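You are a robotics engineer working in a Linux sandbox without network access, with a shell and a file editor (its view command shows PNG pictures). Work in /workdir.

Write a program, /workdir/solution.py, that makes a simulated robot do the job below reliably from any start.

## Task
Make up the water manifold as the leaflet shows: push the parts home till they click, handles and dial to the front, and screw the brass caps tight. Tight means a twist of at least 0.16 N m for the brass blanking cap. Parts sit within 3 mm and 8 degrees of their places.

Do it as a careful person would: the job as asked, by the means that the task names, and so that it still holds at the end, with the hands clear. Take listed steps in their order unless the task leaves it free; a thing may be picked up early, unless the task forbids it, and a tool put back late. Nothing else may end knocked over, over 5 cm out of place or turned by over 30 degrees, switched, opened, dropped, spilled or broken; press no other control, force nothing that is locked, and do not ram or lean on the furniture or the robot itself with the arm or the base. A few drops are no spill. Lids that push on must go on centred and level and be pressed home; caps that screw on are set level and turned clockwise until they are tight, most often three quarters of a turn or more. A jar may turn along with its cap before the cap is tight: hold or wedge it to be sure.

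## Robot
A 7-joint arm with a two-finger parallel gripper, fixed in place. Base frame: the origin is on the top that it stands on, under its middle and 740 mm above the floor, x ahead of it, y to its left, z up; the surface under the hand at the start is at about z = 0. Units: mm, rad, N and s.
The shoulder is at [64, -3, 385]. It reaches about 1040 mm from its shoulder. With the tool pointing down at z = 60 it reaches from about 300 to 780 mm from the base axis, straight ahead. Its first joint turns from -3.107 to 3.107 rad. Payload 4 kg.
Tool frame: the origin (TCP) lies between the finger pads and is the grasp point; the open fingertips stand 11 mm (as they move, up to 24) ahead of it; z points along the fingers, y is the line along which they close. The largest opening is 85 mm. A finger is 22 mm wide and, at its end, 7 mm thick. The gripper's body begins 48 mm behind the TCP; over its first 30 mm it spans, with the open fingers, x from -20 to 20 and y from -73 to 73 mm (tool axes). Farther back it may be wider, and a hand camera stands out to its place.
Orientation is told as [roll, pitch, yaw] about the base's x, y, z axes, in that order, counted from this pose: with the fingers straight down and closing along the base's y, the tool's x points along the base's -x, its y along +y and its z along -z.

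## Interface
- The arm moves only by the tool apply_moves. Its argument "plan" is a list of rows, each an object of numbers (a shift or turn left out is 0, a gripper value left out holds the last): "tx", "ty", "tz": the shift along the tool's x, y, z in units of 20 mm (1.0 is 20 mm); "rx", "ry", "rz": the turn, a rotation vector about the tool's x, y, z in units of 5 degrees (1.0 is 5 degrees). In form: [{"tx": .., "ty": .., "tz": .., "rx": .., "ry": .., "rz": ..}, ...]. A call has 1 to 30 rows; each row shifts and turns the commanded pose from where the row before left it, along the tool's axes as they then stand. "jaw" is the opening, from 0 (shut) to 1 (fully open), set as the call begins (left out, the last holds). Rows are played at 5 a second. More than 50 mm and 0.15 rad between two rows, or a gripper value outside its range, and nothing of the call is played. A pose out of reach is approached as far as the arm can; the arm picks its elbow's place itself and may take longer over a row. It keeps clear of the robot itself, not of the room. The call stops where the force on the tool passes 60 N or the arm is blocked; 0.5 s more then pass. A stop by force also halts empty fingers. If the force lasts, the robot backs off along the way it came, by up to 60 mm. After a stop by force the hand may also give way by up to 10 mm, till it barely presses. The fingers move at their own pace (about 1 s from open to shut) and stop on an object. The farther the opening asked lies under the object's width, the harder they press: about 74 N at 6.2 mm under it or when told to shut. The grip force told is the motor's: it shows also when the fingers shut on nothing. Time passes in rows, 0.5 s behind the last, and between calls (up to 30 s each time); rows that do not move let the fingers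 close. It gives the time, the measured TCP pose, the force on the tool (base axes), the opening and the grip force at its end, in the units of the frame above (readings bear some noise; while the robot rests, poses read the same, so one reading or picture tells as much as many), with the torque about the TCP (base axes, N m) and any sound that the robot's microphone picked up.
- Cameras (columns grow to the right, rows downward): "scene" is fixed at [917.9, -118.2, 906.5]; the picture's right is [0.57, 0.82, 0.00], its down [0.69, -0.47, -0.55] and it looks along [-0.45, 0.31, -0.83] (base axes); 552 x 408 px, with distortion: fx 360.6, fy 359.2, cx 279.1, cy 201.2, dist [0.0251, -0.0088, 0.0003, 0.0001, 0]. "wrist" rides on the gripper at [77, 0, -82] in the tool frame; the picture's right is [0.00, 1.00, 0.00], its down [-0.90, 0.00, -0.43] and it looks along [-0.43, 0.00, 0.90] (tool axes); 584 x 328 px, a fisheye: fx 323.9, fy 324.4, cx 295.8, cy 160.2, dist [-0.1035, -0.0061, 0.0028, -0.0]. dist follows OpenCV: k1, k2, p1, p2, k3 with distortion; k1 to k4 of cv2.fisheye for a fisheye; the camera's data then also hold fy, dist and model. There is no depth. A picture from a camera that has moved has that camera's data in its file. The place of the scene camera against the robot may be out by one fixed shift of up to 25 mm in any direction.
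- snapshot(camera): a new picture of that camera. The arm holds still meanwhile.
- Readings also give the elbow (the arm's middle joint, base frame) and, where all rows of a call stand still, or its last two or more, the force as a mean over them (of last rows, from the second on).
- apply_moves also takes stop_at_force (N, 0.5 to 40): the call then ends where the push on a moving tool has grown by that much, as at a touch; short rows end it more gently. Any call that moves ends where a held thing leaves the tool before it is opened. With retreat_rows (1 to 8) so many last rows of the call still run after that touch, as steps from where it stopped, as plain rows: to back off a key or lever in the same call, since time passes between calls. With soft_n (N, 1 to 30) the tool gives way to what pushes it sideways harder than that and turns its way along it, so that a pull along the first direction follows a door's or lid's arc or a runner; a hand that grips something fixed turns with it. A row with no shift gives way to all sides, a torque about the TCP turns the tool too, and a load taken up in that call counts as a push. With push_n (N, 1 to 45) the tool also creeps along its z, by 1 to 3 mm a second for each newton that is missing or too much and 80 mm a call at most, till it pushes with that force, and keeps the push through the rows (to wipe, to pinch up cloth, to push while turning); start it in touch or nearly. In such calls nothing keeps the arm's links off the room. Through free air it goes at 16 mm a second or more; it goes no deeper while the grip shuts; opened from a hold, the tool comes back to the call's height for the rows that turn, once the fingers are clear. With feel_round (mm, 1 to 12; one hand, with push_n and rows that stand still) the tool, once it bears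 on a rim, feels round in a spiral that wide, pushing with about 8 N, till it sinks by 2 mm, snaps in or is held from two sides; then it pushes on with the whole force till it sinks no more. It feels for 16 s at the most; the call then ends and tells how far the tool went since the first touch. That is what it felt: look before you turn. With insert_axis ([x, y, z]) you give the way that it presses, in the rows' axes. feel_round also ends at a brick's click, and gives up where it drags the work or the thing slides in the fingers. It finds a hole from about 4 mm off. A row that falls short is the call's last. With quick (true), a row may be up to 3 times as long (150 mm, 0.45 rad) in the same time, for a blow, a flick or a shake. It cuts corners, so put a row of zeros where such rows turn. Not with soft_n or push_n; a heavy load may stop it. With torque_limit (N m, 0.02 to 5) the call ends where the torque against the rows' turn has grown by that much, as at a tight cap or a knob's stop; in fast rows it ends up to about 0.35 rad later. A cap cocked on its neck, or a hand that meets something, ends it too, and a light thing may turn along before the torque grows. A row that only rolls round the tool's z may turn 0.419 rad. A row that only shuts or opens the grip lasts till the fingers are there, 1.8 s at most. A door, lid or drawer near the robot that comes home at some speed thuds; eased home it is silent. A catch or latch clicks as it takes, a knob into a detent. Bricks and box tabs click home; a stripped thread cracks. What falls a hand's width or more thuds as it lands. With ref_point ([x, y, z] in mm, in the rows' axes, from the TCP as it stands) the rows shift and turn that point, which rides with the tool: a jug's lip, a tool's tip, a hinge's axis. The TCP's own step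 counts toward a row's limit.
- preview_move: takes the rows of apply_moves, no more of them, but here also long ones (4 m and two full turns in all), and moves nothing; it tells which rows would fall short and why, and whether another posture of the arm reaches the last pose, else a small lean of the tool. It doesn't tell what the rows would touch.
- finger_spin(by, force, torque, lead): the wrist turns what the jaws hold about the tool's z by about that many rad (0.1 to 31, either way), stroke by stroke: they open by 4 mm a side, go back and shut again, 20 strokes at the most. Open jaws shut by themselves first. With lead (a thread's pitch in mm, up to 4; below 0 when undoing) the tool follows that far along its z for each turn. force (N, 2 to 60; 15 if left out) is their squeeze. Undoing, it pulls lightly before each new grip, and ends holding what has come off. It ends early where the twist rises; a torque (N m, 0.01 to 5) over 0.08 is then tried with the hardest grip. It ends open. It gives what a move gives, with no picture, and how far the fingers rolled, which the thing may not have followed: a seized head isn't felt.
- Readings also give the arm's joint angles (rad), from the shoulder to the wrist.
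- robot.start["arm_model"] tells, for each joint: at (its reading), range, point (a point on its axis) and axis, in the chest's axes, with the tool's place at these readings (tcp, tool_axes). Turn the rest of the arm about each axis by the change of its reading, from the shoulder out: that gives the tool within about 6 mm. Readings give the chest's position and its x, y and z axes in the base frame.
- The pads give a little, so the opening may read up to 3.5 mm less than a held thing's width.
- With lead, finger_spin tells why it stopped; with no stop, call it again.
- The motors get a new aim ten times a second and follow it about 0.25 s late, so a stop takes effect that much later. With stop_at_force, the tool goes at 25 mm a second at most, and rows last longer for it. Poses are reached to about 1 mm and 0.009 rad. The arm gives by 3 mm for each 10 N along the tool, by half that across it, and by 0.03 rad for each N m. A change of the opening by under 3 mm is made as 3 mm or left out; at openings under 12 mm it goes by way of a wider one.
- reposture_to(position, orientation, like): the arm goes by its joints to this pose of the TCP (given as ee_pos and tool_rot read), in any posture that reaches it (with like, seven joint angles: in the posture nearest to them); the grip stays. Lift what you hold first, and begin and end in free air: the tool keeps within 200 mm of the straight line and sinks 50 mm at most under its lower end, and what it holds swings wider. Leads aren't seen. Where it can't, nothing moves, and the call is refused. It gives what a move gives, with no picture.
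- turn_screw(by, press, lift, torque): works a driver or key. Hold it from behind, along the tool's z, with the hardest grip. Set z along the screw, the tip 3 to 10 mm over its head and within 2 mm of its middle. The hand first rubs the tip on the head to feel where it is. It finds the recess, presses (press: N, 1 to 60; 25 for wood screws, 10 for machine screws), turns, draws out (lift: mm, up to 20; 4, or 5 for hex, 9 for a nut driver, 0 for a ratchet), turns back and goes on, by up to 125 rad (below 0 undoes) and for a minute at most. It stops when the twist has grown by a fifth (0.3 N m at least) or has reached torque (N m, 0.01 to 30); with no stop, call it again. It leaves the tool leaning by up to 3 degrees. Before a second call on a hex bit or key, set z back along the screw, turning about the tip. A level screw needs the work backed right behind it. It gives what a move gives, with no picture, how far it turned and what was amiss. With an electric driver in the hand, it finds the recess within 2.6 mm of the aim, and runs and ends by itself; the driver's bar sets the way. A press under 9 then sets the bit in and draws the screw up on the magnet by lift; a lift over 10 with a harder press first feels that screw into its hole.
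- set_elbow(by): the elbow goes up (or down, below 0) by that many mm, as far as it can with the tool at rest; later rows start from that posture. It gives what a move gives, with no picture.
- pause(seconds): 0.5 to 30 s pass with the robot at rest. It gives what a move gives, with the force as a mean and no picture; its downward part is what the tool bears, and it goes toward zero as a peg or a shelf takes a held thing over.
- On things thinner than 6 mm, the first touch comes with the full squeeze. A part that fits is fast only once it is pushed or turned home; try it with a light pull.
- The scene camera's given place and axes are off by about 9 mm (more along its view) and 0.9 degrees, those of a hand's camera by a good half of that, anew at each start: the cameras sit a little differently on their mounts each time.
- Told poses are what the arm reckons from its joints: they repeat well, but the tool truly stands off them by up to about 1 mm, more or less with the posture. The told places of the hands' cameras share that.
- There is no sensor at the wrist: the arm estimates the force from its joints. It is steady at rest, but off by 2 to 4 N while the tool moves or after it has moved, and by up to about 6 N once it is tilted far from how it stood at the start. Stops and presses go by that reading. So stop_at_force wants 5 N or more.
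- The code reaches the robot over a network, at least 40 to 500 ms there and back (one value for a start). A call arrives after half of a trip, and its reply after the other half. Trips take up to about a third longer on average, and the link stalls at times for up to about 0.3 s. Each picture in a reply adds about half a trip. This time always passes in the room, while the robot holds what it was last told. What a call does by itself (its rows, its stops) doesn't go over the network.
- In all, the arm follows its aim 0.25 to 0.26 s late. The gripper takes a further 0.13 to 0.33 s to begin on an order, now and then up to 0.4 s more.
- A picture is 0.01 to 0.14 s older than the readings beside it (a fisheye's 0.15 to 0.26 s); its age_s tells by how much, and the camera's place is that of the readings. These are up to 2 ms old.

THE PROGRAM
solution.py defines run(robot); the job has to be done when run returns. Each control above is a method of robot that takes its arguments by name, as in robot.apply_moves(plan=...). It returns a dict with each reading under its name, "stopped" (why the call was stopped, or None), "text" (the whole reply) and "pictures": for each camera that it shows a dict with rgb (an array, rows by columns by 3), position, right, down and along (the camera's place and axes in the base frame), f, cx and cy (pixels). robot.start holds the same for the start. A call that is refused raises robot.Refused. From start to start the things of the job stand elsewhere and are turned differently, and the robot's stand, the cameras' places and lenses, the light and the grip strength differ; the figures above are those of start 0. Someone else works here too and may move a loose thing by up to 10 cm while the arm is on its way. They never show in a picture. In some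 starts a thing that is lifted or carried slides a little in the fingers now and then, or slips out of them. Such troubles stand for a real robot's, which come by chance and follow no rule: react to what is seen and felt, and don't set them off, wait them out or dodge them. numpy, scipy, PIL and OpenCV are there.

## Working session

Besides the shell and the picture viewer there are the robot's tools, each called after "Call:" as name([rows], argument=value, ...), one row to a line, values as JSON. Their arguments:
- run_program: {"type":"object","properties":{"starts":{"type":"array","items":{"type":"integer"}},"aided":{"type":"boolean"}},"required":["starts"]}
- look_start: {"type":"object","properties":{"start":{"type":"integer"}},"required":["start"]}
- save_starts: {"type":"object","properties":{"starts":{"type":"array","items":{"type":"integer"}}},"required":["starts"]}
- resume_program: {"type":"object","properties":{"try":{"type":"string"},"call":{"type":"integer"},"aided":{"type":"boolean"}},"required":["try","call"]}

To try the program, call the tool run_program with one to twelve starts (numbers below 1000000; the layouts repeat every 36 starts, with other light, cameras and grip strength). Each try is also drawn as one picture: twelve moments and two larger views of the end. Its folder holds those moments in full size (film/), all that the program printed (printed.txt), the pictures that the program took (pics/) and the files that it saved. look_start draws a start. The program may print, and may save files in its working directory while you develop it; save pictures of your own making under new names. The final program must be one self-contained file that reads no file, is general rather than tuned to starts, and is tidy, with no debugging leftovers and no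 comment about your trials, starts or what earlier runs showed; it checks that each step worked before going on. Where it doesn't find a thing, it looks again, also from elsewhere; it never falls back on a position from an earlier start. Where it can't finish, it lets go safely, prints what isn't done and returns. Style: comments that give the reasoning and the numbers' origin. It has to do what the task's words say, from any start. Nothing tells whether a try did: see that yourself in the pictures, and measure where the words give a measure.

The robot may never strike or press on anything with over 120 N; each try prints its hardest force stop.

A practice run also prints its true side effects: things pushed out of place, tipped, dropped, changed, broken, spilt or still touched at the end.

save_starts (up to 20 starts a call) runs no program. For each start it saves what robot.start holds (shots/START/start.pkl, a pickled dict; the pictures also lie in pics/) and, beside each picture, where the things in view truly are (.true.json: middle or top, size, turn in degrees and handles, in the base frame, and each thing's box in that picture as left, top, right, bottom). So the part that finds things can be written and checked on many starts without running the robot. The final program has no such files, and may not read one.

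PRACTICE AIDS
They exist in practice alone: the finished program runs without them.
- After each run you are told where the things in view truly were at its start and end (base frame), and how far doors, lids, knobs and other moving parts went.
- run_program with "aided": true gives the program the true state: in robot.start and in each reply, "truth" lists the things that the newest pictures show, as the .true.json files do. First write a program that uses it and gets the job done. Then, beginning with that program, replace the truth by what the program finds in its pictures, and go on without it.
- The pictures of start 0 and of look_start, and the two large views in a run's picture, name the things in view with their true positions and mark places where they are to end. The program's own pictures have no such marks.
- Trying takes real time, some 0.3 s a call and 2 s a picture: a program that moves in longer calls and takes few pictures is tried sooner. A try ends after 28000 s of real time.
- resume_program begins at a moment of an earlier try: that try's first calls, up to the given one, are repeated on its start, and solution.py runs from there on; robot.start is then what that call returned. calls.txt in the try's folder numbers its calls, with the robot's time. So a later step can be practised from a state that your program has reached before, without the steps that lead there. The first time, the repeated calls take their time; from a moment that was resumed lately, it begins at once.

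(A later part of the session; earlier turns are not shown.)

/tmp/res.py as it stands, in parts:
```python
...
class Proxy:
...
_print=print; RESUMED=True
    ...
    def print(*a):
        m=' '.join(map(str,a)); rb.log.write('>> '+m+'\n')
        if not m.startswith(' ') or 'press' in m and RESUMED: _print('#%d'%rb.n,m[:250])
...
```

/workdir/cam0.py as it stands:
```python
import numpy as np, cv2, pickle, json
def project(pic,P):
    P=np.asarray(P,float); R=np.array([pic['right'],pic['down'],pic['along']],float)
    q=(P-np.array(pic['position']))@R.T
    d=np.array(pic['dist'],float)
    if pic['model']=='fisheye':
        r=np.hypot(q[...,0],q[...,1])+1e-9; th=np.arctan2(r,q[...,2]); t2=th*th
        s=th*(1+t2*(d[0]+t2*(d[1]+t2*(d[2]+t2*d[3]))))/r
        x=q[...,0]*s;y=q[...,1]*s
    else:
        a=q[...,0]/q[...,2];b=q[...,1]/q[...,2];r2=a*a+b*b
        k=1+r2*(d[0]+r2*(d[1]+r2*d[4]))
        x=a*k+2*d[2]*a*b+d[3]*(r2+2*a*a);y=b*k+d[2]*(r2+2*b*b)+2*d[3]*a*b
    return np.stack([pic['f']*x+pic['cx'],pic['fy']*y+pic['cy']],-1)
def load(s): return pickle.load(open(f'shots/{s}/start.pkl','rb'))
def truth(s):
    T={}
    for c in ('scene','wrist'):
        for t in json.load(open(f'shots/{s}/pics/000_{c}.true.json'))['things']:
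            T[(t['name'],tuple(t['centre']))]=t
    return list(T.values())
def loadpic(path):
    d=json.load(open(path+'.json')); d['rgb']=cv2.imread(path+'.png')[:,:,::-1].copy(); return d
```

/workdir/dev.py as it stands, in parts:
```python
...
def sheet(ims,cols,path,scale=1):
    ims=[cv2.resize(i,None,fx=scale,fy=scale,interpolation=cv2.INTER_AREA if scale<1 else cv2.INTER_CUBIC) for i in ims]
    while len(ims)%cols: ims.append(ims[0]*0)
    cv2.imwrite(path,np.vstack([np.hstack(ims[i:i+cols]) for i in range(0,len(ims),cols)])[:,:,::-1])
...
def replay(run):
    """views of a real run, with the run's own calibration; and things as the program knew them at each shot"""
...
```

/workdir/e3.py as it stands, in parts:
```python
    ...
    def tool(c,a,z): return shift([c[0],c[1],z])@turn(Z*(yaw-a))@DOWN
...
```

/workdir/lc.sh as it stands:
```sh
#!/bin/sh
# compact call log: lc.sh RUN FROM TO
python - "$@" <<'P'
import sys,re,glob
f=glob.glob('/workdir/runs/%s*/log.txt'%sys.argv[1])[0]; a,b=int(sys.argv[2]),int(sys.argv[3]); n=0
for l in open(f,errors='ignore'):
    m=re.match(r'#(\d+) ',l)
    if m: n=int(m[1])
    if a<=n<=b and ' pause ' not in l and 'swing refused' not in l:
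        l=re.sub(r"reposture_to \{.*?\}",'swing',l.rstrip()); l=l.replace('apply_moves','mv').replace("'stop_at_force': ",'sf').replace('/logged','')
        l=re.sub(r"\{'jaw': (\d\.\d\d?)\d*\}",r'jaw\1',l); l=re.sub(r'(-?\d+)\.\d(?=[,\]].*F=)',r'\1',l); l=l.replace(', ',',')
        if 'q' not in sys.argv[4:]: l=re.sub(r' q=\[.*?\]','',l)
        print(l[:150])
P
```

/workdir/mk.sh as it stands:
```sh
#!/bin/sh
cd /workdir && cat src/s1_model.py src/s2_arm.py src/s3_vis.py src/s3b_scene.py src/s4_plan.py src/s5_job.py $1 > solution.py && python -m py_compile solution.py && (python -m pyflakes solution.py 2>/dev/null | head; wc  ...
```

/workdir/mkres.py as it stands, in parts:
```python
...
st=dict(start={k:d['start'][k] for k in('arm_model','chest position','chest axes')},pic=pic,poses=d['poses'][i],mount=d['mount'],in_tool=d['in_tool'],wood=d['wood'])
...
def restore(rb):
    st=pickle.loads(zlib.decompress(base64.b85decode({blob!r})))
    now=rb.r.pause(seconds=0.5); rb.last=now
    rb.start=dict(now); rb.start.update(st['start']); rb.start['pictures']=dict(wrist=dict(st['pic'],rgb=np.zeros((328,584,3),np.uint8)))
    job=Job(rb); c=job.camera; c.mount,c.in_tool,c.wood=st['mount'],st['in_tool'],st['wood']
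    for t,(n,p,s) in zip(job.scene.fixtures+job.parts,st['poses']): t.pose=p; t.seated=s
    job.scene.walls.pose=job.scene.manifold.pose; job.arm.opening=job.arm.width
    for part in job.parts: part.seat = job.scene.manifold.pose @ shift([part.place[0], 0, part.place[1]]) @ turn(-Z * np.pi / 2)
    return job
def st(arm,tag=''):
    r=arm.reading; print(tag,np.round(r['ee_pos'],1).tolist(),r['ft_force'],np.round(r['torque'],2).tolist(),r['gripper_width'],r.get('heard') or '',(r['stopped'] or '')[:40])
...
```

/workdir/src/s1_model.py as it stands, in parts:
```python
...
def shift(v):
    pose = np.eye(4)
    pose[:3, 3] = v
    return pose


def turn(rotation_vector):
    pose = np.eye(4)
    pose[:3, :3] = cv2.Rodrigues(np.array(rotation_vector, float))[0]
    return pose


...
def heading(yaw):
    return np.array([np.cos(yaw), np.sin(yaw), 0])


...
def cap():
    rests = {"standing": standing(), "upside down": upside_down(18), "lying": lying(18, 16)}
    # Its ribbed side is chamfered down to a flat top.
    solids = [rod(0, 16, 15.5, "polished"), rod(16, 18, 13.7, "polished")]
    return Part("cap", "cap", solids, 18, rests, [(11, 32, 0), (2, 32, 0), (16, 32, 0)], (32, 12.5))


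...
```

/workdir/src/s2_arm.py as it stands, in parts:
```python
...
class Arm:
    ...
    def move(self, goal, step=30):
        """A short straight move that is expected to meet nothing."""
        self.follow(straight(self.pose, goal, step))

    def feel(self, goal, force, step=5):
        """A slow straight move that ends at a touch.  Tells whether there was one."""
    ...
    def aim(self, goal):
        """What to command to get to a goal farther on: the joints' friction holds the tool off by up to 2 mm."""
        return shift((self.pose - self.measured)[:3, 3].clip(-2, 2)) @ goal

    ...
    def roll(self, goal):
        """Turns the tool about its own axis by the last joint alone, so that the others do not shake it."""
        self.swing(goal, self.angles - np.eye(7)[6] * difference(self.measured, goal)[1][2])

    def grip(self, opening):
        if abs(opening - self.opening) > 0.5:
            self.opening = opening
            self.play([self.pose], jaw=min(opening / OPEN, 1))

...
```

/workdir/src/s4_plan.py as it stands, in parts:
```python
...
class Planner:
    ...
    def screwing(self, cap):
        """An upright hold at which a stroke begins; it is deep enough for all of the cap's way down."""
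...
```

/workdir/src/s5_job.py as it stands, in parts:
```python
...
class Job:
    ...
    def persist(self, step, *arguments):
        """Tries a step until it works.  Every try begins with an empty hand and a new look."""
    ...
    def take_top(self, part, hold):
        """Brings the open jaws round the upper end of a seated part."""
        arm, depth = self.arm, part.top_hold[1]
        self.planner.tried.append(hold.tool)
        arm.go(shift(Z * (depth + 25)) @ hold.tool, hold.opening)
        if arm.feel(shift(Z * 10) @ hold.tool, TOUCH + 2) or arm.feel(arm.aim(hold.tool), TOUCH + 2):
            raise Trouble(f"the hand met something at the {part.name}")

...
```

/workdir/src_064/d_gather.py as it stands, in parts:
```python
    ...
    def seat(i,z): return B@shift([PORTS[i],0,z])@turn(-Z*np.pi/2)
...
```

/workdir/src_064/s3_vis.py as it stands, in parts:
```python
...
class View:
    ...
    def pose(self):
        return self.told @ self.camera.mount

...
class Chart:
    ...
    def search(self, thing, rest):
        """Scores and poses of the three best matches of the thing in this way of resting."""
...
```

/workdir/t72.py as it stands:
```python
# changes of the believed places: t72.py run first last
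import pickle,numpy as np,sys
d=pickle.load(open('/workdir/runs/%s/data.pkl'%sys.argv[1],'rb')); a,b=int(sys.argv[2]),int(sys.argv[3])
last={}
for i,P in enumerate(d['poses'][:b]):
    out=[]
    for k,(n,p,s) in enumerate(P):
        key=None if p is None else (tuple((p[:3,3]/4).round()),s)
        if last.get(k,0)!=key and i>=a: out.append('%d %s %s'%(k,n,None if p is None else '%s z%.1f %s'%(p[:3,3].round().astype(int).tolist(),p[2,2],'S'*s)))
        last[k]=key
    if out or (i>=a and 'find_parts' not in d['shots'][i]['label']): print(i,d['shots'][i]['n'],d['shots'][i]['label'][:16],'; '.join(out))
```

View /workdir/v/a.png

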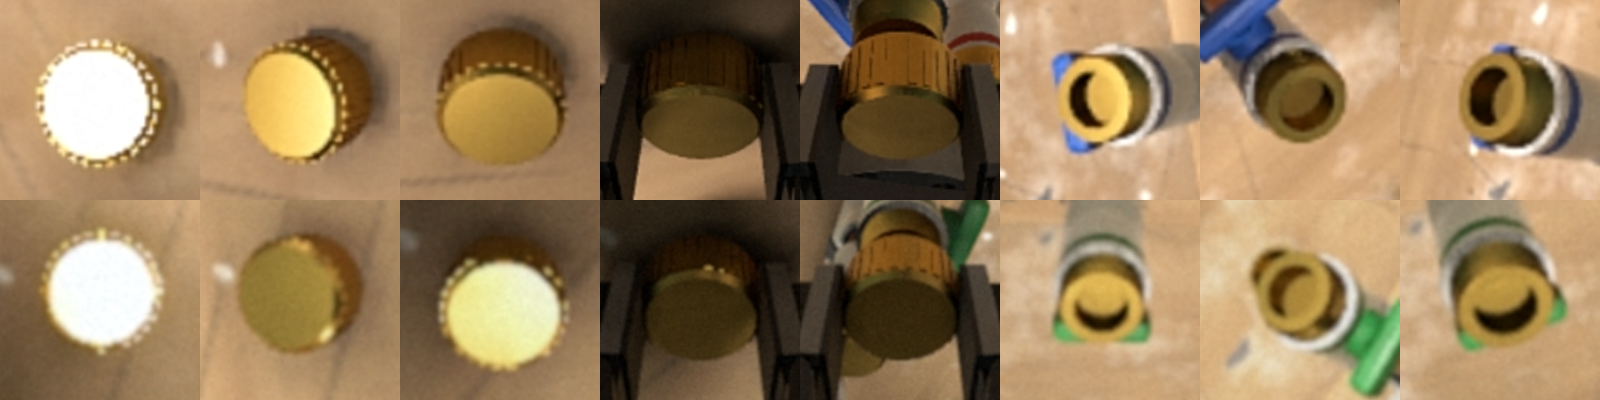

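```bash
cd /workdir && export OMP_NUM_THREADS=1 OPENBLAS_NUM_THREADS=1 && grep -H "does not show on its valve" runs/06*/printed.txt runs/05*/printed.txt; ./lc.sh 066_start238 485 522 | cut -c1-120; cat > t85.py <<'E'
# cap releases: heights and offsets
import re,glob,pickle,sys,numpy as np
def P(l): return np.array(eval(re.search(r' p=(\[.*?\])',l).group(1)))
def F(l): return np.array(eval(re.search(r' F=(\[.*?\])',l).group(1)))
def w(l): return float(re.search(r' w=([\d.]+)',l).group(1))
rows=[]
for f in sorted(sum([glob.glob('runs/%s*/log.txt'%p) for p in sys.argv[1:]],[])):
    L=open(f).read().splitlines()
    for i,l in enumerate(L):
        if 'set_cap' in l and 'snapshot' in l:
            pk=[x for x in L[:i] if "'jaw': 0.0}" in x][-1]
            rest=L[i+1:i+16]
            rel=[k for k,x in enumerate(rest) if "'jaw': 0.5" in x and 'apply' in x]
            if not rel or any(x.startswith('>>') for x in rest[:rel[0]]): continue
            r=rest[rel[0]-1]
            g=[x for x in L[i:i+90] if "'jaw': 0.34" in x]
            if len(g)<3: continue
            c=np.mean([P(x) for x in g[2:8]],0)
            ws=[w(x) for x in g]
            rows.append((f.split('/')[1],l.split()[0],P(r)[2]-P(pk)[2],P(r)-c,F(r),min(ws),max(ws),'touch' if 'asked' in r else '',' thud' if any('thud' in x for x in rest) else ''))
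for r in rows:
    dz=r[2]-(152 if r[2]<170 else 182)
    if r[5]<30.3 or '-v' in sys.argv or dz>3.2: print(r[0],r[1],'dz %.1f'%dz,r[3].round(1),r[4],r[5],r[6],r[7],r[8])
dz=np.array([r[2]-(152 if r[2]<170 else 182) for r in rows]); print(len(rows),np.percentile(dz,[0,5,25,50,75,95,100]).round(1),'touches',sum(r[7]!='' for r in rows))
print('min widths',np.percentile([r[5] for r in rows if r[5]>30],[0,5,50,100]))
E
python t85.py 063 064 066
```

```text
runs/066_start238/printed.txt:#521 trouble: the cap does not show on its valve
#486 snapshot 52 set_cap
#487 1068.7 mv2 {sf7} p=[212,-288,188] F=[-2.4,2.0,-1.0] w=32.1
#488 1070.2 mv4 {sf6} p=[211,-287,183] F=[-1.1,1.3,-1.6] w=32.1
#489 1071.8 mv1 jaw0.53 p=[211,-287,183] F=[-1.4,0.9,-2.4] w=45.6
#490 1072.8 mv2  p=[211,-287,244] F=[-0.9,0.6,-0.9] w=45.6
#491 1074.2 mv1 jaw0.49 p=[211,-286,244] F=[-0.8,0.4,-1.0] w=41.7
#492 1077.1 swing p=[212,-287,209] F=[0.0,0.2,-0.6] w=41.7
#493 1078.9 mv6 {sf9} p=[212,-288,182] F=[0.0,0.5,-0.7] w=41.7
#494 1080.1 mv3 {sf9} p=[212,-287,172] F=[-0.6,-0.5,-0.3] w=41.7
#495 1085.5 swing p=[211,-288,172] F=[-0.9,0.3,-0.5] w=41.7
#496 1086.8 mv1 jaw0.34 p=[211,-287,172] F=[-1.0,0.4,-0.5] w=28.8
#497 1088.0 mv1 jaw0.49 p=[211,-287,172] F=[-1.0,0.4,-0.5] w=41.7
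#498 1093.3 swing p=[212,-287,172] F=[0.0,0.9,-1.3] w=41.7
#499 1094.5 mv1 jaw0.34 p=[212,-287,172] F=[0.0,1.1,-1.3] w=28.8
#500 1095.8 mv1 jaw0.49 p=[212,-287,172] F=[0.0,1.0,-1.2] w=41.7
#501 1096.6 swing p=[212,-287,172] F=[0.0,1.1,-1.3] w=41.7
#502 1097.8 mv1 jaw0.34 p=[211,-286,172] F=[0.5,0.7,-1.1] w=28.8
#503 1099.1 mv1 jaw0.49 p=[211,-286,172] F=[0.5,0.7,-1.1] w=41.7
#504 1100.1 mv2  p=[211,-287,211] F=[0.7,1.1,-0.8] w=41.7
#505 1101.2 mv1  p=[211,-286,228] F=[-0.8,2.1,-2.3] w=41.7
#506 1102.8 mv1 jaw1.0 p=[211,-286,228] F=[-0.9,2.2,-2.3] w=85.2
#507 1104.2 swing p=[241,-282,276] F=[-0.7,0.0,-1.3] w=85.2
#509 snapshot 53 looks_at_seat
#510 1109.9 swing p=[140,-286,256] F=[0.3,-1.6,-2.6] w=85.2
#512 snapshot 54 looks_at_seat
#513 1117.7 swing p=[260,-283,254] F=[-0.6,0.8,-2.5] w=85.2
#515 snapshot 55 looks_at_seat
#516 1124.8 swing p=[174,-282,261] F=[0.5,-0.1,-2.9] w=85.2
#518 snapshot 56 looks_at_seat
#519 1130.5 swing p=[110,-271,211] F=[-1.1,-1.5,-4.5] w=85.2
#521 snapshot 57 looks_at_seat
>> trouble: the cap does not show on its valve
#522 1135.4 mv3  p=[110,-271,261] F=[-0.1,-1.3,-4.6] w=85.2
063_start215 #707 dz 3.6 [ 4.1  2.2 11.5] [ 2.2  0.7 -1. ] 32.0 32.0  
063_start220 #474 dz 3.4 [ 0.7  0.8 11.9] [-0.3 -1.1 -0.7] 31.7 32.0  
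064_start227 #407 dz 3.2 [-0.9 -0.6 11. ] [ 2.3 -0.9  1.2] 30.9 31.9  
064_start230 #359 dz 3.3 [-0.1 -0.5 11.1] [0.1 1.5 1.1] 31.2 32.1  
064_start230 #581 dz 3.7 [-7.7 -4.9 11.6] [1.4 1.9 3.2] 30.8 32.1  
064_start232 #479 dz 3.6 [ 0.6 -0.5 12.1] [ 2.4 -1.2  2.5] 30.7 32.0  
064_start233 #584 dz 3.7 [-3.2 -0.8 11.8] [-2.  -3.9 -2.3] 31.2 32.1  
066_start234 #473 dz 3.5 [-4.6  1.7 11.1] [ 0.7 -0.7  2.5] 31.2 31.9  
066_start237 #408 dz 3.2 [ 3.3  1.3 11. ] [-1.5  0.4 -1.7] 30.8 32.0  
066_start237 #520 dz 3.3 [ 7.9  2.2 10.7] [-1.2  1.5 -2.3] 30.8 32.0  
066_start238 #486 dz 2.6 [-0.2 -0.4 11.1] [-1.1  1.3 -1.6] 28.8 31.5  
066_start238 #805 dz 3.5 [-3.7  1.8 11.5] [ 0.7  0.6 -2.4] 30.9 32.1  
066_start239 #591 dz 3.6 [-1.4 -0.1 12.6] [-0.7  0.1  1.8] 29.5 29.5  
066_start241 #498 dz 4.0 [ 4.3  1.2 11.7] [0.3 1.  2.4] 29.6 29.6   thud
88 [-9.3  1.9  2.4  2.7  3.   3.6  4. ] touches 0
min widths [30.7 30.7 31.2 32.1]
```

```bash
cd /workdir && export OMP_NUM_THREADS=1 OPENBLAS_NUM_THREADS=1 && diff -r src_064 src | grep -c '^[<>]'; python t72.py 066_start238 48 72 | cut -c1-200; ls runs/066_start238/film runs/066_start239/film; grep -c thud runs/06[346]*/log.txt | grep -v ":0"; grep -c "left the tool" runs/06[346]*/printed.txt | grep -v ":0"; cat > t84.py <<'E'
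from dev import *
d,cam,views,world=replay('066_start238')
sheet([views[i].rgb for i in (51,52,53,54,57,58)],3,'v/a.png',0.9)
E
python t84.py
```

```text
24
48 465 look_aslant/logg 
49 469 side_looks/logge 12 cap [156, -542, 0] z1.0 
50 473 pick/logged 
51 478 pick/logged 
52 486 set_cap/logged 12 cap None
53 509 looks_at_seat/lo 12 cap [212, -288, 152] z1.0 S
54 512 looks_at_seat/lo 
55 515 looks_at_seat/lo 12 cap [209, -288, 138] z1.0 S
56 518 looks_at_seat/lo 
57 521 looks_at_seat/lo 
58 526 measure_leaflet/ 12 cap None
59 529 measure_leaflet/ 
60 532 search_bench/log 
61 535 look_aslant/logg 12 cap [419, -417, 0] z1.0 
62 539 look_aslant/logg 
63 543 pick/logged 12 cap [425, -418, 0] z1.0 
64 548 pick/logged 
65 555 set_cap/logged 12 cap None
66 635 looks_at_seat/lo 12 cap [212, -288, 152] z1.0 S
67 638 looks_at_seat/lo 
68 641 looks_at_seat/lo 12 cap [212, -288, 145] z1.0 S
69 644 looks_at_seat/lo 
70 647 look_aslant/logg 
71 650 look_aslant/logg 
runs/066_start238/film:
00_0s.png
01_102s.png
02_146s.png
03_239s.png
04_378s.png
05_576s.png
06_798s.png
07_1097s.png
08_1353s.png
09_1668s.png
10_1951s.png
11_2303s.png

runs/066_start239/film:
00_0s.png
01_66s.png
02_138s.png
03_217s.png
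04_342s.png
05_477s.png
06_733s.png
07_957s.png
08_1177s.png
09_1453s.png
10_1703s.png
11_1991s.png
runs/063_start216/log.txt:33
runs/063_start218/log.txt:33
runs/063_start221/log.txt:37
runs/064_start226/log.txt:1
runs/066_start238/log.txt:1
runs/066_start241/log.txt:1
runs/063_start216/printed.txt:4
runs/063_start218/printed.txt:2
runs/063_start219/printed.txt:1
runs/063_start220/printed.txt:3
runs/063_start221/printed.txt:4
runs/064_start224/printed.txt:1
runs/064_start226/printed.txt:1
runs/064_start231/printed.txt:1
runs/066_start226/printed.txt:3
runs/066_start235/printed.txt:1
runs/066_start238/printed.txt:1
```

View /workdir/v/a.png

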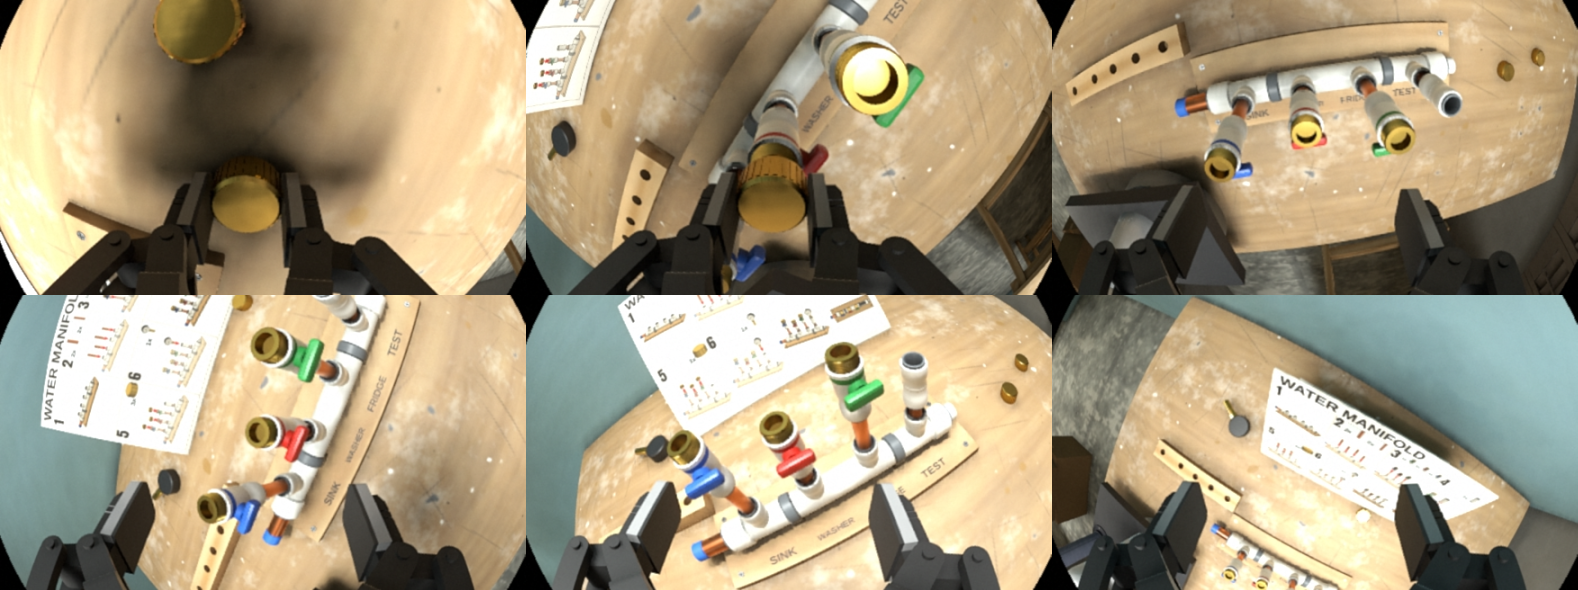

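```bash
cd /workdir && export OMP_NUM_THREADS=1 OPENBLAS_NUM_THREADS=1 && awk '$2>1160 && $2<1176' runs/066_start241/calls.txt; grep -A6 "^#497 " runs/066_start241/log.txt | cut -c1-200; cat > e13.py <<'E'
def tr(rb,tag):
    rb.r.pause(seconds=0.5)
    t=rb.r.snapshot(camera='wrist'); 
    print(tag,[ {k:v for k,v in x.items() if k not in('box',)} for x in t['truth'] if 'cap' in x['name'] and x['middle'][2]>170 or 'blue' in x['name']])
def exp(job,rb):
    arm=job.arm; arm.opening=0
    st(arm); t=rb.r.snapshot(camera='wrist')['truth']; _print([x for x in t if 'cap' in x['name'] or 'blue' in x['name']])
    arm.grip(35); st(arm,'35'); t=rb.r.snapshot(camera='wrist')['truth']; _print([x for x in t if 'cap' in x['name']])
    arm.grip(44); st(arm,'44'); t=rb.r.snapshot(camera='wrist')['truth']; _print([x for x in t if 'cap' in x['name']])
    arm.move(shift(Z*60)@arm.pose); st(arm,'up'); t=rb.r.snapshot(camera='wrist')['truth']; _print([x for x in t if 'cap' in x['name']])
E
python mkres.py 066_start241 500 e13.py | cut -c1-100
```

```text
493 1161.0 s reposture_to
494 1163.9 s reposture_to
495 1166.3 s apply_moves
496 1167.6 s apply_moves
497 1168.7 s pause
498 1168.8 s snapshot
499 1170.2 s apply_moves
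500 1171.4 s apply_moves
501 1172.7 s apply_moves
502 1173.8 s apply_moves
503 1175.2 s apply_moves
#497 1168.7 pause {'seconds': 0.5} p=[422.2, 117.6, 222.6] F=[0.5, 0.1, -0.1] w=31.6 q=[0.3, 0.6, -0.0, 1.7, 0.0, 1.1, -0.0]  
#498 snapshot 50 set_cap/logged
#499 1170.2 apply_moves2 {'stop_at_force': 7} p=[422.0, 118.7, 216.8] F=[0.8, 0.5, 2.6] w=31.6 q=[0.3, 0.6, -0.0, 1.7, 0.0, 1.1, -0.0]  
#500 1171.4 apply_moves3 {'stop_at_force': 6} p=[421.9, 117.9, 214.4] F=[0.3, 1.0, 2.4] w=31.6 q=[0.3, 0.6, -0.0, 1.8, 0.0, 1.1, -0.0]  
#501 1172.7 apply_moves1 {'jaw': 0.5247058823529412} p=[421.9, 117.9, 214.3] F=[-0.2, 1.1, 2.2] w=44.5 q=[0.3, 0.6, -0.0, 1.8, 0.0, 1.1, -0.0] thud 
#502 1173.8 apply_moves2  p=[421.6, 117.9, 274.6] F=[0.9, 0.5, -2.2] w=44.5 q=[0.3, 0.5, -0.0, 1.7, 0.0, 1.2, -0.0]  
#503 1175.2 apply_moves1 {'jaw': 0.49411764705882355} p=[421.6, 117.9, 274.4] F=[0.4, 0.5, -2.4] w=41.6 q=[0.3, 0.5, -0.0, 1.7, 0.0, 1.2, -0.0]  
CompletedProcess(args=['/workdir/mk.sh', '/tmp/res.py'], returncode=0, stdout='2295 solution.py\n', 
```

Call:
resume_program(try="066_start241", call=500, aided=true)

```text
start 241: the program ran to its end; ended at 1177 s after 8 calls; force stops 0; side effects: none; picture: runs/067_start241/film.png
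truly, at the start (base frame, mm): long copper pipe middle [649.0, 228.0, 54.0], turned -135.0 degrees; short copper pipe middle [547.0, 126.0, 39.0], turned -135.0 degrees; long copper pipe middle [615.0, 194.0, 54.0], turned -135.0 degrees; short copper pipe middle [581.0, 160.0, 39.0], turned -135.0 degrees; blue service valve middle [200.0, -72.0, 15.0], turned 32.0 degrees; red service valve middle [146.0, -321.0, 14.0], turned -169.0 degrees; green service valve middle [372.0, -77.0, 14.0], turned 131.0 degrees; brass blanking cap middle [289.0, -220.0, 9.0], turned -61.0 degrees; brass blanking cap middle [129.0, -213.0, 9.0], turned 158.0 degrees; brass blanking cap middle [36.0, -306.0, 9.0], turned -154.0 degrees; straight coupler middle [570.0, 291.0, 13.0], turned 14.0 degrees; test gauge middle [640.0, 78.0, 12.0], turned -174.0 degrees; manifold leaflet middle [516.0, -232.0, 133.0], turned -130.0 degrees
truly, at the end (base frame, mm): long copper pipe middle [419.0, 117.0, 97.0], turned -128.0 degrees; long copper pipe middle [325.0, 24.0, 97.0], turned -145.0 degrees; short copper pipe middle [372.0, 71.0, 82.0], turned -137.0 degrees; blue service valve middle [414.0, 122.0, 153.0], turned -135.0 degrees; red service valve middle [367.0, 76.0, 123.0], turned -135.0 degrees; green service valve middle [320.0, 29.0, 153.0], turned -135.0 degrees; brass blanking cap middle [372.0, 71.0, 154.0], turned 179.0 degrees; brass blanking cap middle [419.0, 117.0, 191.0], turned -137.0 degrees; brass blanking cap middle [36.0, -306.0, 9.0], turned -154.0 degrees; straight coupler middle [279.0, -23.0, 117.0], turned -47.0 degrees; test gauge middle [640.0, 78.0, 12.0], turned -174.0 degrees; manifold leaflet middle [516.0, -232.0, 133.0], turned -130.0 degrees
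[{'name': 'blue service valve', 'centre': [414.0, 122.0, 153.0], 'size': [32.0, 40.0, 68.0], 'yaw': -135.0, 'tilt': 0, 'foot_top_z': [119.0, 187.0]}, {'name': 'brass blanking cap', 'centre': [372.0, 71.0, 154.0], 'size': [32.0, 32.0, 18.0], 'yaw': 179.0, 'tilt': 0, 'foot_top_z': [145.0, 163.0]}, {'name': 'brass blanking cap', 'centre': [417.0, 116.0, 195.0], 'size': [32.0, 32.0, 18.0], 'yaw': -110.0, 'tilt': 0, 'foot_top_z': [186.0, 204.0]}, {'name': 'brass blanking cap', 'centre': [36.0, -306.0, 9.0], 'size': [32.0, 32.0, 18.0], 'yaw': -154.0, 'tilt': 0, 'foot_top_z': [0.0, 18.0]}]
#501 35 [421.4, 117.6, 214.3] [-0.4, 1.3, 2.4] [-0.54, -0.13, 0.11] 35.6  
[{'name': 'brass blanking cap', 'centre': [372.0, 71.0, 154.0], 'size': [32.0, 32.0, 18.0], 'yaw': 179.0, 'tilt': 0, 'foot_top_z': [145.0, 163.0]}, {'name': 'brass blanking cap', 'centre': [419.0, 117.0, 191.0], 'size': [32.0, 32.0, 18.0], 'yaw': -137.0, 'tilt': 0, 'foot_top_z': [182.0, 200.0]}, {'name': 'brass blanking cap', 'centre': [36.0, -306.0, 9.0], 'size': [32.0, 32.0, 18.0], 'yaw': -154.0, 'tilt': 0, 'foot_top_z': [0.0, 18.0]}]
#502 44 [421.5, 117.6, 214.3] [-0.3, 1.1, 2.2] [-0.51, -0.1, 0.1] 44.5  
[{'name': 'brass blanking cap', 'centre': [372.0, 71.0, 154.0], 'size': [32.0, 32.0, 18.0], 'yaw': 179.0, 'tilt': 0, 'foot_top_z': [145.0, 163.0]}, {'name': 'brass blanking cap', 'centre': [419.0, 117.0, 191.0], 'size': [32.0, 32.0, 18.0], 'yaw': -137.0, 'tilt': 0, 'foot_top_z': [182.0, 200.0]}, {'name': 'brass blanking cap', 'centre': [36.0, -306.0, 9.0], 'size': [32.0, 32.0, 18.0], 'yaw': -154.0, 'tilt': 0, 'foot_top_z': [0.0, 18.0]}]
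#503 up [421.3, 118.1, 274.2] [1.5, 1.4, -1.9] [-0.64, 0.32, 0.08] 44.5  
[{'name': 'brass blanking cap', 'centre': [372.0, 71.0, 154.0], 'size': [32.0, 32.0, 18.0], 'yaw': 179.0, 'tilt': 0, 'foot_top_z': [145.0, 163.0]}, {'name': 'brass blanking cap', 'centre': [419.0, 117.0, 191.0], 'size': [32.0, 32.0, 18.0], 'yaw': -137.0, 'tilt': 0, 'foot_top_z': [182.0, 200.0]}, {'name': 'brass blanking cap', 'centre': [36.0, -306.0, 9.0], 'size': [32.0, 32.0, 18.0], 'yaw': -154.0, 'tilt': 0, 'foot_top_z': [0.0, 18.0]}]
#503 DONE t=1177 cpu=1 pics=0
```

```bash
cd /workdir && export OMP_NUM_THREADS=1 OPENBLAS_NUM_THREADS=1 && cat > e13.py <<'E'
def tr(rb,tag):
    t=rb.r.snapshot(camera='wrist')['truth']+rb.r.snapshot(camera='scene')['truth']
    _print(tag,set((tuple(x['centre']),x['tilt'],x['yaw']) for x in t if 'cap' in x['name'] and x['centre'][0]>380))
def exp(job,rb):
    arm=job.arm; arm.opening=0
    arm.grip(44.6); st(arm,'44'); tr(rb,'')
E
python mkres.py 066_start241 500 e13.py | cut -c1-100; sed -i 's/    now=rb.r.pause(seconds=0.5); rb.last=now/    now=rb.r.start; rb.last=now/' solution.py
```

```text
CompletedProcess(args=['/workdir/mk.sh', '/tmp/res.py'], returncode=0, stdout='2291 solution.py\n', 
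```

Call:
resume_program(try="066_start241", call=500, aided=true)

```text
start 241: the program ran to its end; ended at 1173 s after 3 calls; force stops 0; side effects: none; picture: runs/068_start241/film.png
truly, at the start (base frame, mm): long copper pipe middle [649.0, 228.0, 54.0], turned -135.0 degrees; short copper pipe middle [547.0, 126.0, 39.0], turned -135.0 degrees; long copper pipe middle [615.0, 194.0, 54.0], turned -135.0 degrees; short copper pipe middle [581.0, 160.0, 39.0], turned -135.0 degrees; blue service valve middle [200.0, -72.0, 15.0], turned 32.0 degrees; red service valve middle [146.0, -321.0, 14.0], turned -169.0 degrees; green service valve middle [372.0, -77.0, 14.0], turned 131.0 degrees; brass blanking cap middle [289.0, -220.0, 9.0], turned -61.0 degrees; brass blanking cap middle [129.0, -213.0, 9.0], turned 158.0 degrees; brass blanking cap middle [36.0, -306.0, 9.0], turned -154.0 degrees; straight coupler middle [570.0, 291.0, 13.0], turned 14.0 degrees; test gauge middle [640.0, 78.0, 12.0], turned -174.0 degrees; manifold leaflet middle [516.0, -232.0, 133.0], turned -130.0 degrees
truly, at the end (base frame, mm): long copper pipe middle [419.0, 117.0, 97.0], turned -128.0 degrees; long copper pipe middle [325.0, 24.0, 97.0], turned -145.0 degrees; short copper pipe middle [372.0, 71.0, 82.0], turned -137.0 degrees; blue service valve middle [414.0, 122.0, 153.0], turned -135.0 degrees; red service valve middle [367.0, 76.0, 123.0], turned -135.0 degrees; green service valve middle [320.0, 29.0, 153.0], turned -135.0 degrees; brass blanking cap middle [372.0, 71.0, 154.0], turned 179.0 degrees; brass blanking cap middle [599.0, 309.0, 13.0], turned -82.0 degrees; brass blanking cap middle [36.0, -306.0, 9.0], turned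 -154.0 degrees; straight coupler middle [279.0, -23.0, 117.0], turned -47.0 degrees; test gauge middle [640.0, 78.0, 12.0], turned -174.0 degrees; manifold leaflet middle [516.0, -232.0, 133.0], turned -130.0 degrees
#501 44 [421.7, 117.5, 214.4] [-0.6, 1.3, 2.2] [-0.54, -0.18, 0.13] 44.5 thud 
 {((594.0, 310.0, 13.0), 16, -34.0), ((581.0, 302.0, 18.0), 48, 91.0)}
#501 DONE t=1173 cpu=1 pics=0
```

```bash
cd /workdir && export OMP_NUM_THREADS=1 OPENBLAS_NUM_THREADS=1 && cat > e14.py <<'E'
def cap_now(rb):
    t=rb.r.snapshot(camera='wrist')['truth']
    c=[x for x in t if 'cap' in x['name'] and abs(x['centre'][0]-419)<15 and abs(x['centre'][1]-117)<15 and x['centre'][2]>170]
    return (np.array(c[0]['centre'])-[419,117,191]).astype(int).tolist()+[c[0]['tilt']] if c else None
def exp(job,rb):
    arm=job.arm; arm.opening=0; rng=np.random.default_rng(SEED)
    base=arm.pose.copy(); arm.grip(35); arm.grip(44); base=shift([1.5,0.7,-3.7])@base
    for method,n in PLAN:
        out=[]
        for k in range(n):
            arm.move(arm.aim(base)); arm.grip(0); t0=arm.measured; ax=np.array([419-0.7,117.,0])
            back=shift(ax)@turn(Z*0.5)@shift(-ax)@t0
            arm.move(back); arm.grip(44); arm.move(arm.aim(base)); arm.grip(0); t0=arm.measured
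            if arm.feel(shift(Z*12)@arm.pose,7,step=1.5): _print('stuck',arm.force,arm.sounds); return
            a=rng.uniform(0,6.28); r=rng.uniform(*RAD); dz=rng.uniform(*DZ)
            goal=shift(r*heading(a)+Z*dz)@t0
            arm.move(arm.aim(shift(Z*5)@goal)); arm.feel(arm.aim(goal),6,step=1.5)
            off=(arm.measured-t0)[:3,3].round(1).tolist(); before=cap_now(rb)
            if method=='small': arm.grip(35)
            arm.grip(44.6); after=cap_now(rb)
            out.append('%s%s'%(before,'' if after==[0,0,0,0] else '->%s'%after))
            if after!=[0,0,0,0]: _print(method,' '.join(out).replace(' ',''),off,arm.sounds); return
        _print(method,' '.join(out).replace(' ',''),arm.sounds)
SEED=1; RAD=(1.5,3); DZ=(3,5); PLAN=[('small',20),('full',20)]
E
python mkres.py 066_start241 500 e14.py | cut -c1-100
```

```text
CompletedProcess(args=['/workdir/mk.sh', '/tmp/res.py'], returncode=0, stdout='2309 solution.py\n', 
```

Call:
resume_program(try="066_start241", call=500, aided=true)

```text
start 241: the program ran to its end; ended at 1179 s after 6 calls; force stops 0; side effects: wm valve0 is still touched; picture: runs/069_start241/film.png
truly, at the start (base frame, mm): long copper pipe middle [649.0, 228.0, 54.0], turned -135.0 degrees; short copper pipe middle [547.0, 126.0, 39.0], turned -135.0 degrees; long copper pipe middle [615.0, 194.0, 54.0], turned -135.0 degrees; short copper pipe middle [581.0, 160.0, 39.0], turned -135.0 degrees; blue service valve middle [200.0, -72.0, 15.0], turned 32.0 degrees; red service valve middle [146.0, -321.0, 14.0], turned -169.0 degrees; green service valve middle [372.0, -77.0, 14.0], turned 131.0 degrees; brass blanking cap middle [289.0, -220.0, 9.0], turned -61.0 degrees; brass blanking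 cap middle [129.0, -213.0, 9.0], turned 158.0 degrees; brass blanking cap middle [36.0, -306.0, 9.0], turned -154.0 degrees; straight coupler middle [570.0, 291.0, 13.0], turned 14.0 degrees; test gauge middle [640.0, 78.0, 12.0], turned -174.0 degrees; manifold leaflet middle [516.0, -232.0, 133.0], turned -130.0 degrees
truly, at the end (base frame, mm): long copper pipe middle [419.0, 117.0, 97.0], turned -128.0 degrees; long copper pipe middle [325.0, 24.0, 97.0], turned -145.0 degrees; blue service valve middle [414.0, 122.0, 153.0], turned -135.0 degrees; red service valve middle [367.0, 76.0, 123.0], turned -135.0 degrees; green service valve middle [320.0, 29.0, 153.0], turned -135.0 degrees; brass blanking cap middle [372.0, 71.0, 154.0], turned 179.0 degrees; brass blanking cap middle [489.0, 75.0, 9.0], turned 100.0 degrees; brass blanking cap middle [36.0, -306.0, 9.0], turned -154.0 degrees; straight coupler middle [279.0, -23.0, 117.0], turned -47.0 degrees; test gauge middle [640.0, 78.0, 12.0], turned -174.0 degrees; manifold leaflet middle [516.0, -232.0, 133.0], turned -130.0 degrees
#505 not done: long pipe, short pipe, long pipe, short pipe, blue valve, red valve, green valve, coupler, cap, cap, cap, gauge
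```

```bash
cd /workdir && export OMP_NUM_THREADS=1 OPENBLAS_NUM_THREADS=1 && cut -c1-170 runs/069_start241/log.txt
```

```text
#501 1173.9 apply_moves1 {'jaw': 0.4117647058823529} p=[421.4, 117.6, 214.3] F=[-0.5, 1.2, 1.9] w=35.6 q=[0.3, 0.6, -0.0, 1.8, 0.0, 1.1, -0.0] thud 
#502 1175.1 apply_moves1 {'jaw': 0.5176470588235295} p=[421.4, 117.5, 214.3] F=[-0.2, 1.2, 1.9] w=44.5 q=[0.3, 0.6, -0.0, 1.8, 0.0, 1.1, -0.0]  
#503 1176.0 apply_moves1  p=[423.5, 118.7, 210.0] F=[-1.8, 0.3, 2.6] w=44.5 q=[0.3, 0.6, -0.0, 1.7, 0.0, 1.1, -0.0]  
#504 1177.8 apply_moves1 {'jaw': 0.0} p=[424.4, 119.2, 213.0] F=[-0.5, 0.5, 5.0] w=0.0 q=[0.3, 0.6, -0.0, 1.7, 0.0, 1.1, -0.0]  
#505 1178.8 apply_moves4  p=[423.4, 119.9, 212.9] F=[1.4, -1.3, 2.5] w=0.0 q=[0.3, 0.6, -0.1, 1.8, 0.1, 1.0, 0.1]  stopped in row 3: the held thing left the tool; the com
>> not done: long pipe, short pipe, long pipe, short pipe, blue valve, red valve, green valve, coupler, cap, cap, cap, gauge
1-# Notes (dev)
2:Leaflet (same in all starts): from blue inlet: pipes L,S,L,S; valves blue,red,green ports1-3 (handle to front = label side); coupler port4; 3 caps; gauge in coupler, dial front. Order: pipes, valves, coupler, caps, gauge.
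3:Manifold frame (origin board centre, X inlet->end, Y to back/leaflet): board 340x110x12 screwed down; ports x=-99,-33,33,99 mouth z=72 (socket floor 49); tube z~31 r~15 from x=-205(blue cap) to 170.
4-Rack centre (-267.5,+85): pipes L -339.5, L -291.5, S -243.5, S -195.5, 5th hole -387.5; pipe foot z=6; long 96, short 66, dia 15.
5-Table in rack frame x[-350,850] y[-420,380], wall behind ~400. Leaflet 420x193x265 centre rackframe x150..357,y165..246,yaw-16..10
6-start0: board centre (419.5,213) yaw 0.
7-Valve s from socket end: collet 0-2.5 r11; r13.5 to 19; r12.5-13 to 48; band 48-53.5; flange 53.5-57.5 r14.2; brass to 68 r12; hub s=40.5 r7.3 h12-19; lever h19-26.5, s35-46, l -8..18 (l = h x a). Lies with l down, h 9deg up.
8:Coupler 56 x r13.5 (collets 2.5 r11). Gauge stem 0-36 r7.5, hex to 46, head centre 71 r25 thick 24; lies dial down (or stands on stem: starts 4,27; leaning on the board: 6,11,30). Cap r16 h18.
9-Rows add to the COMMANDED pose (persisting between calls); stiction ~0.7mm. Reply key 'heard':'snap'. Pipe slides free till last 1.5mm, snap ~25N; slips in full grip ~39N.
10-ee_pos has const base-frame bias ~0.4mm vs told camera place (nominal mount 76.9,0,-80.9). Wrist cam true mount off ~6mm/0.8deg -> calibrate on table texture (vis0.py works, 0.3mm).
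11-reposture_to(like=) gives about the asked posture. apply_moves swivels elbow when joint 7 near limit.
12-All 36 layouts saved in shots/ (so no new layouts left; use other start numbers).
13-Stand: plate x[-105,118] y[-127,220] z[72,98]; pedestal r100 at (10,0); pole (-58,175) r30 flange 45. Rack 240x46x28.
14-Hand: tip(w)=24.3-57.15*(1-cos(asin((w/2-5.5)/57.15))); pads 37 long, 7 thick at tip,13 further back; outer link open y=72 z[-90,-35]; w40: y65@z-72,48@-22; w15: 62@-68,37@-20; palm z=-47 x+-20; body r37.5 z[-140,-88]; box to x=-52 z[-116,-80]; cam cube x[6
--
```

```bash
cd /workdir && export OMP_NUM_THREADS=1 OPENBLAS_NUM_THREADS=1
cat > e14.py <<'E'
def cap_now(rb):
    t=rb.r.snapshot(camera='wrist')['truth']
    c=[x for x in t if 'cap' in x['name'] and abs(x['centre'][0]-419)<15 and abs(x['centre'][1]-117)<15 and x['centre'][2]>170]
    return (np.array(c[0]['centre'])-[419,117,191]).astype(int).tolist()+[c[0]['tilt']] if c else None
def exp(job,rb):
    arm=job.arm; arm.opening=0; rng=np.random.default_rng(SEED); cap=job.parts[9]; log=open('trials.txt','w')
    arm.move(shift(Z*5)@arm.pose); arm.move(shift([2,1,0])@arm.pose); arm.move(shift(-Z*7)@arm.pose); arm.grip(44)
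    arm.move(shift(Z*40)@arm.pose); cap.pose=cap.seat.copy(); cap.seated=True
    hold=job.planner.screwing(cap); base=shift(Z*3)@hold.tool@turn(Z*0.8); job.take_top(cap,hold); flung=0
    for k in range(N):
        job.planner.tried=[]
        arm.roll(base); arm.grip(0); arm.roll(base@turn(-Z*0.5)); arm.grip(44); arm.roll(base); arm.grip(0); t0=arm.measured
        if arm.feel(shift(Z*12)@arm.pose,7,step=1.5): _print('stuck',k,arm.force,arm.sounds); return
        a=rng.uniform(0,6.28); r=rng.uniform(*RAD); dz=rng.uniform(*DZ)
        goal=shift(r*heading(a)+Z*dz)@t0
        arm.move(arm.aim(shift(Z*8)@goal)); f0=arm.force; touch=arm.feel(arm.aim(goal),6,step=1.5)
        off=(arm.measured-t0)[:3,3]; before=cap_now(rb); df=arm.force-f0; s0=len(arm.sounds)
        arm.grip(44.6); after=cap_now(rb)
        log.write('%d r=%.1f dz=%.1f off=%s true=%s dF=%s touch=%d -> %s %s\n'%(k,np.hypot(*off[:2]),off[2],off.round(1).tolist(),before,df.round(1).tolist(),touch,after,arm.sounds[s0:])); log.flush()
        if after!=[0,0,0,0]:
            flung+=1; arm.move(shift(Z*60)@arm.pose); cap.pose=None if after is None else cap.seat.copy(); cap.seated=after is not None
            for _ in range(8):
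                if not cap.seated:
                    job.persist(job.bring,cap)
                    if cap.seated and cap_now(rb) is None: cap.pose=None; cap.seated=False; log.write('flung again\n')
            job.take_top(cap,hold)
    _print('flung',flung,arm.sounds)
SEED=1; RAD=(0.5,3); DZ=(1.5,5); N=60
E
python mkres.py 066_start241 500 e14.py | cut -c1-100
```

```text
CompletedProcess(args=['/workdir/mk.sh', '/tmp/res.py'], returncode=0, stdout='2313 solution.py\n', 
```

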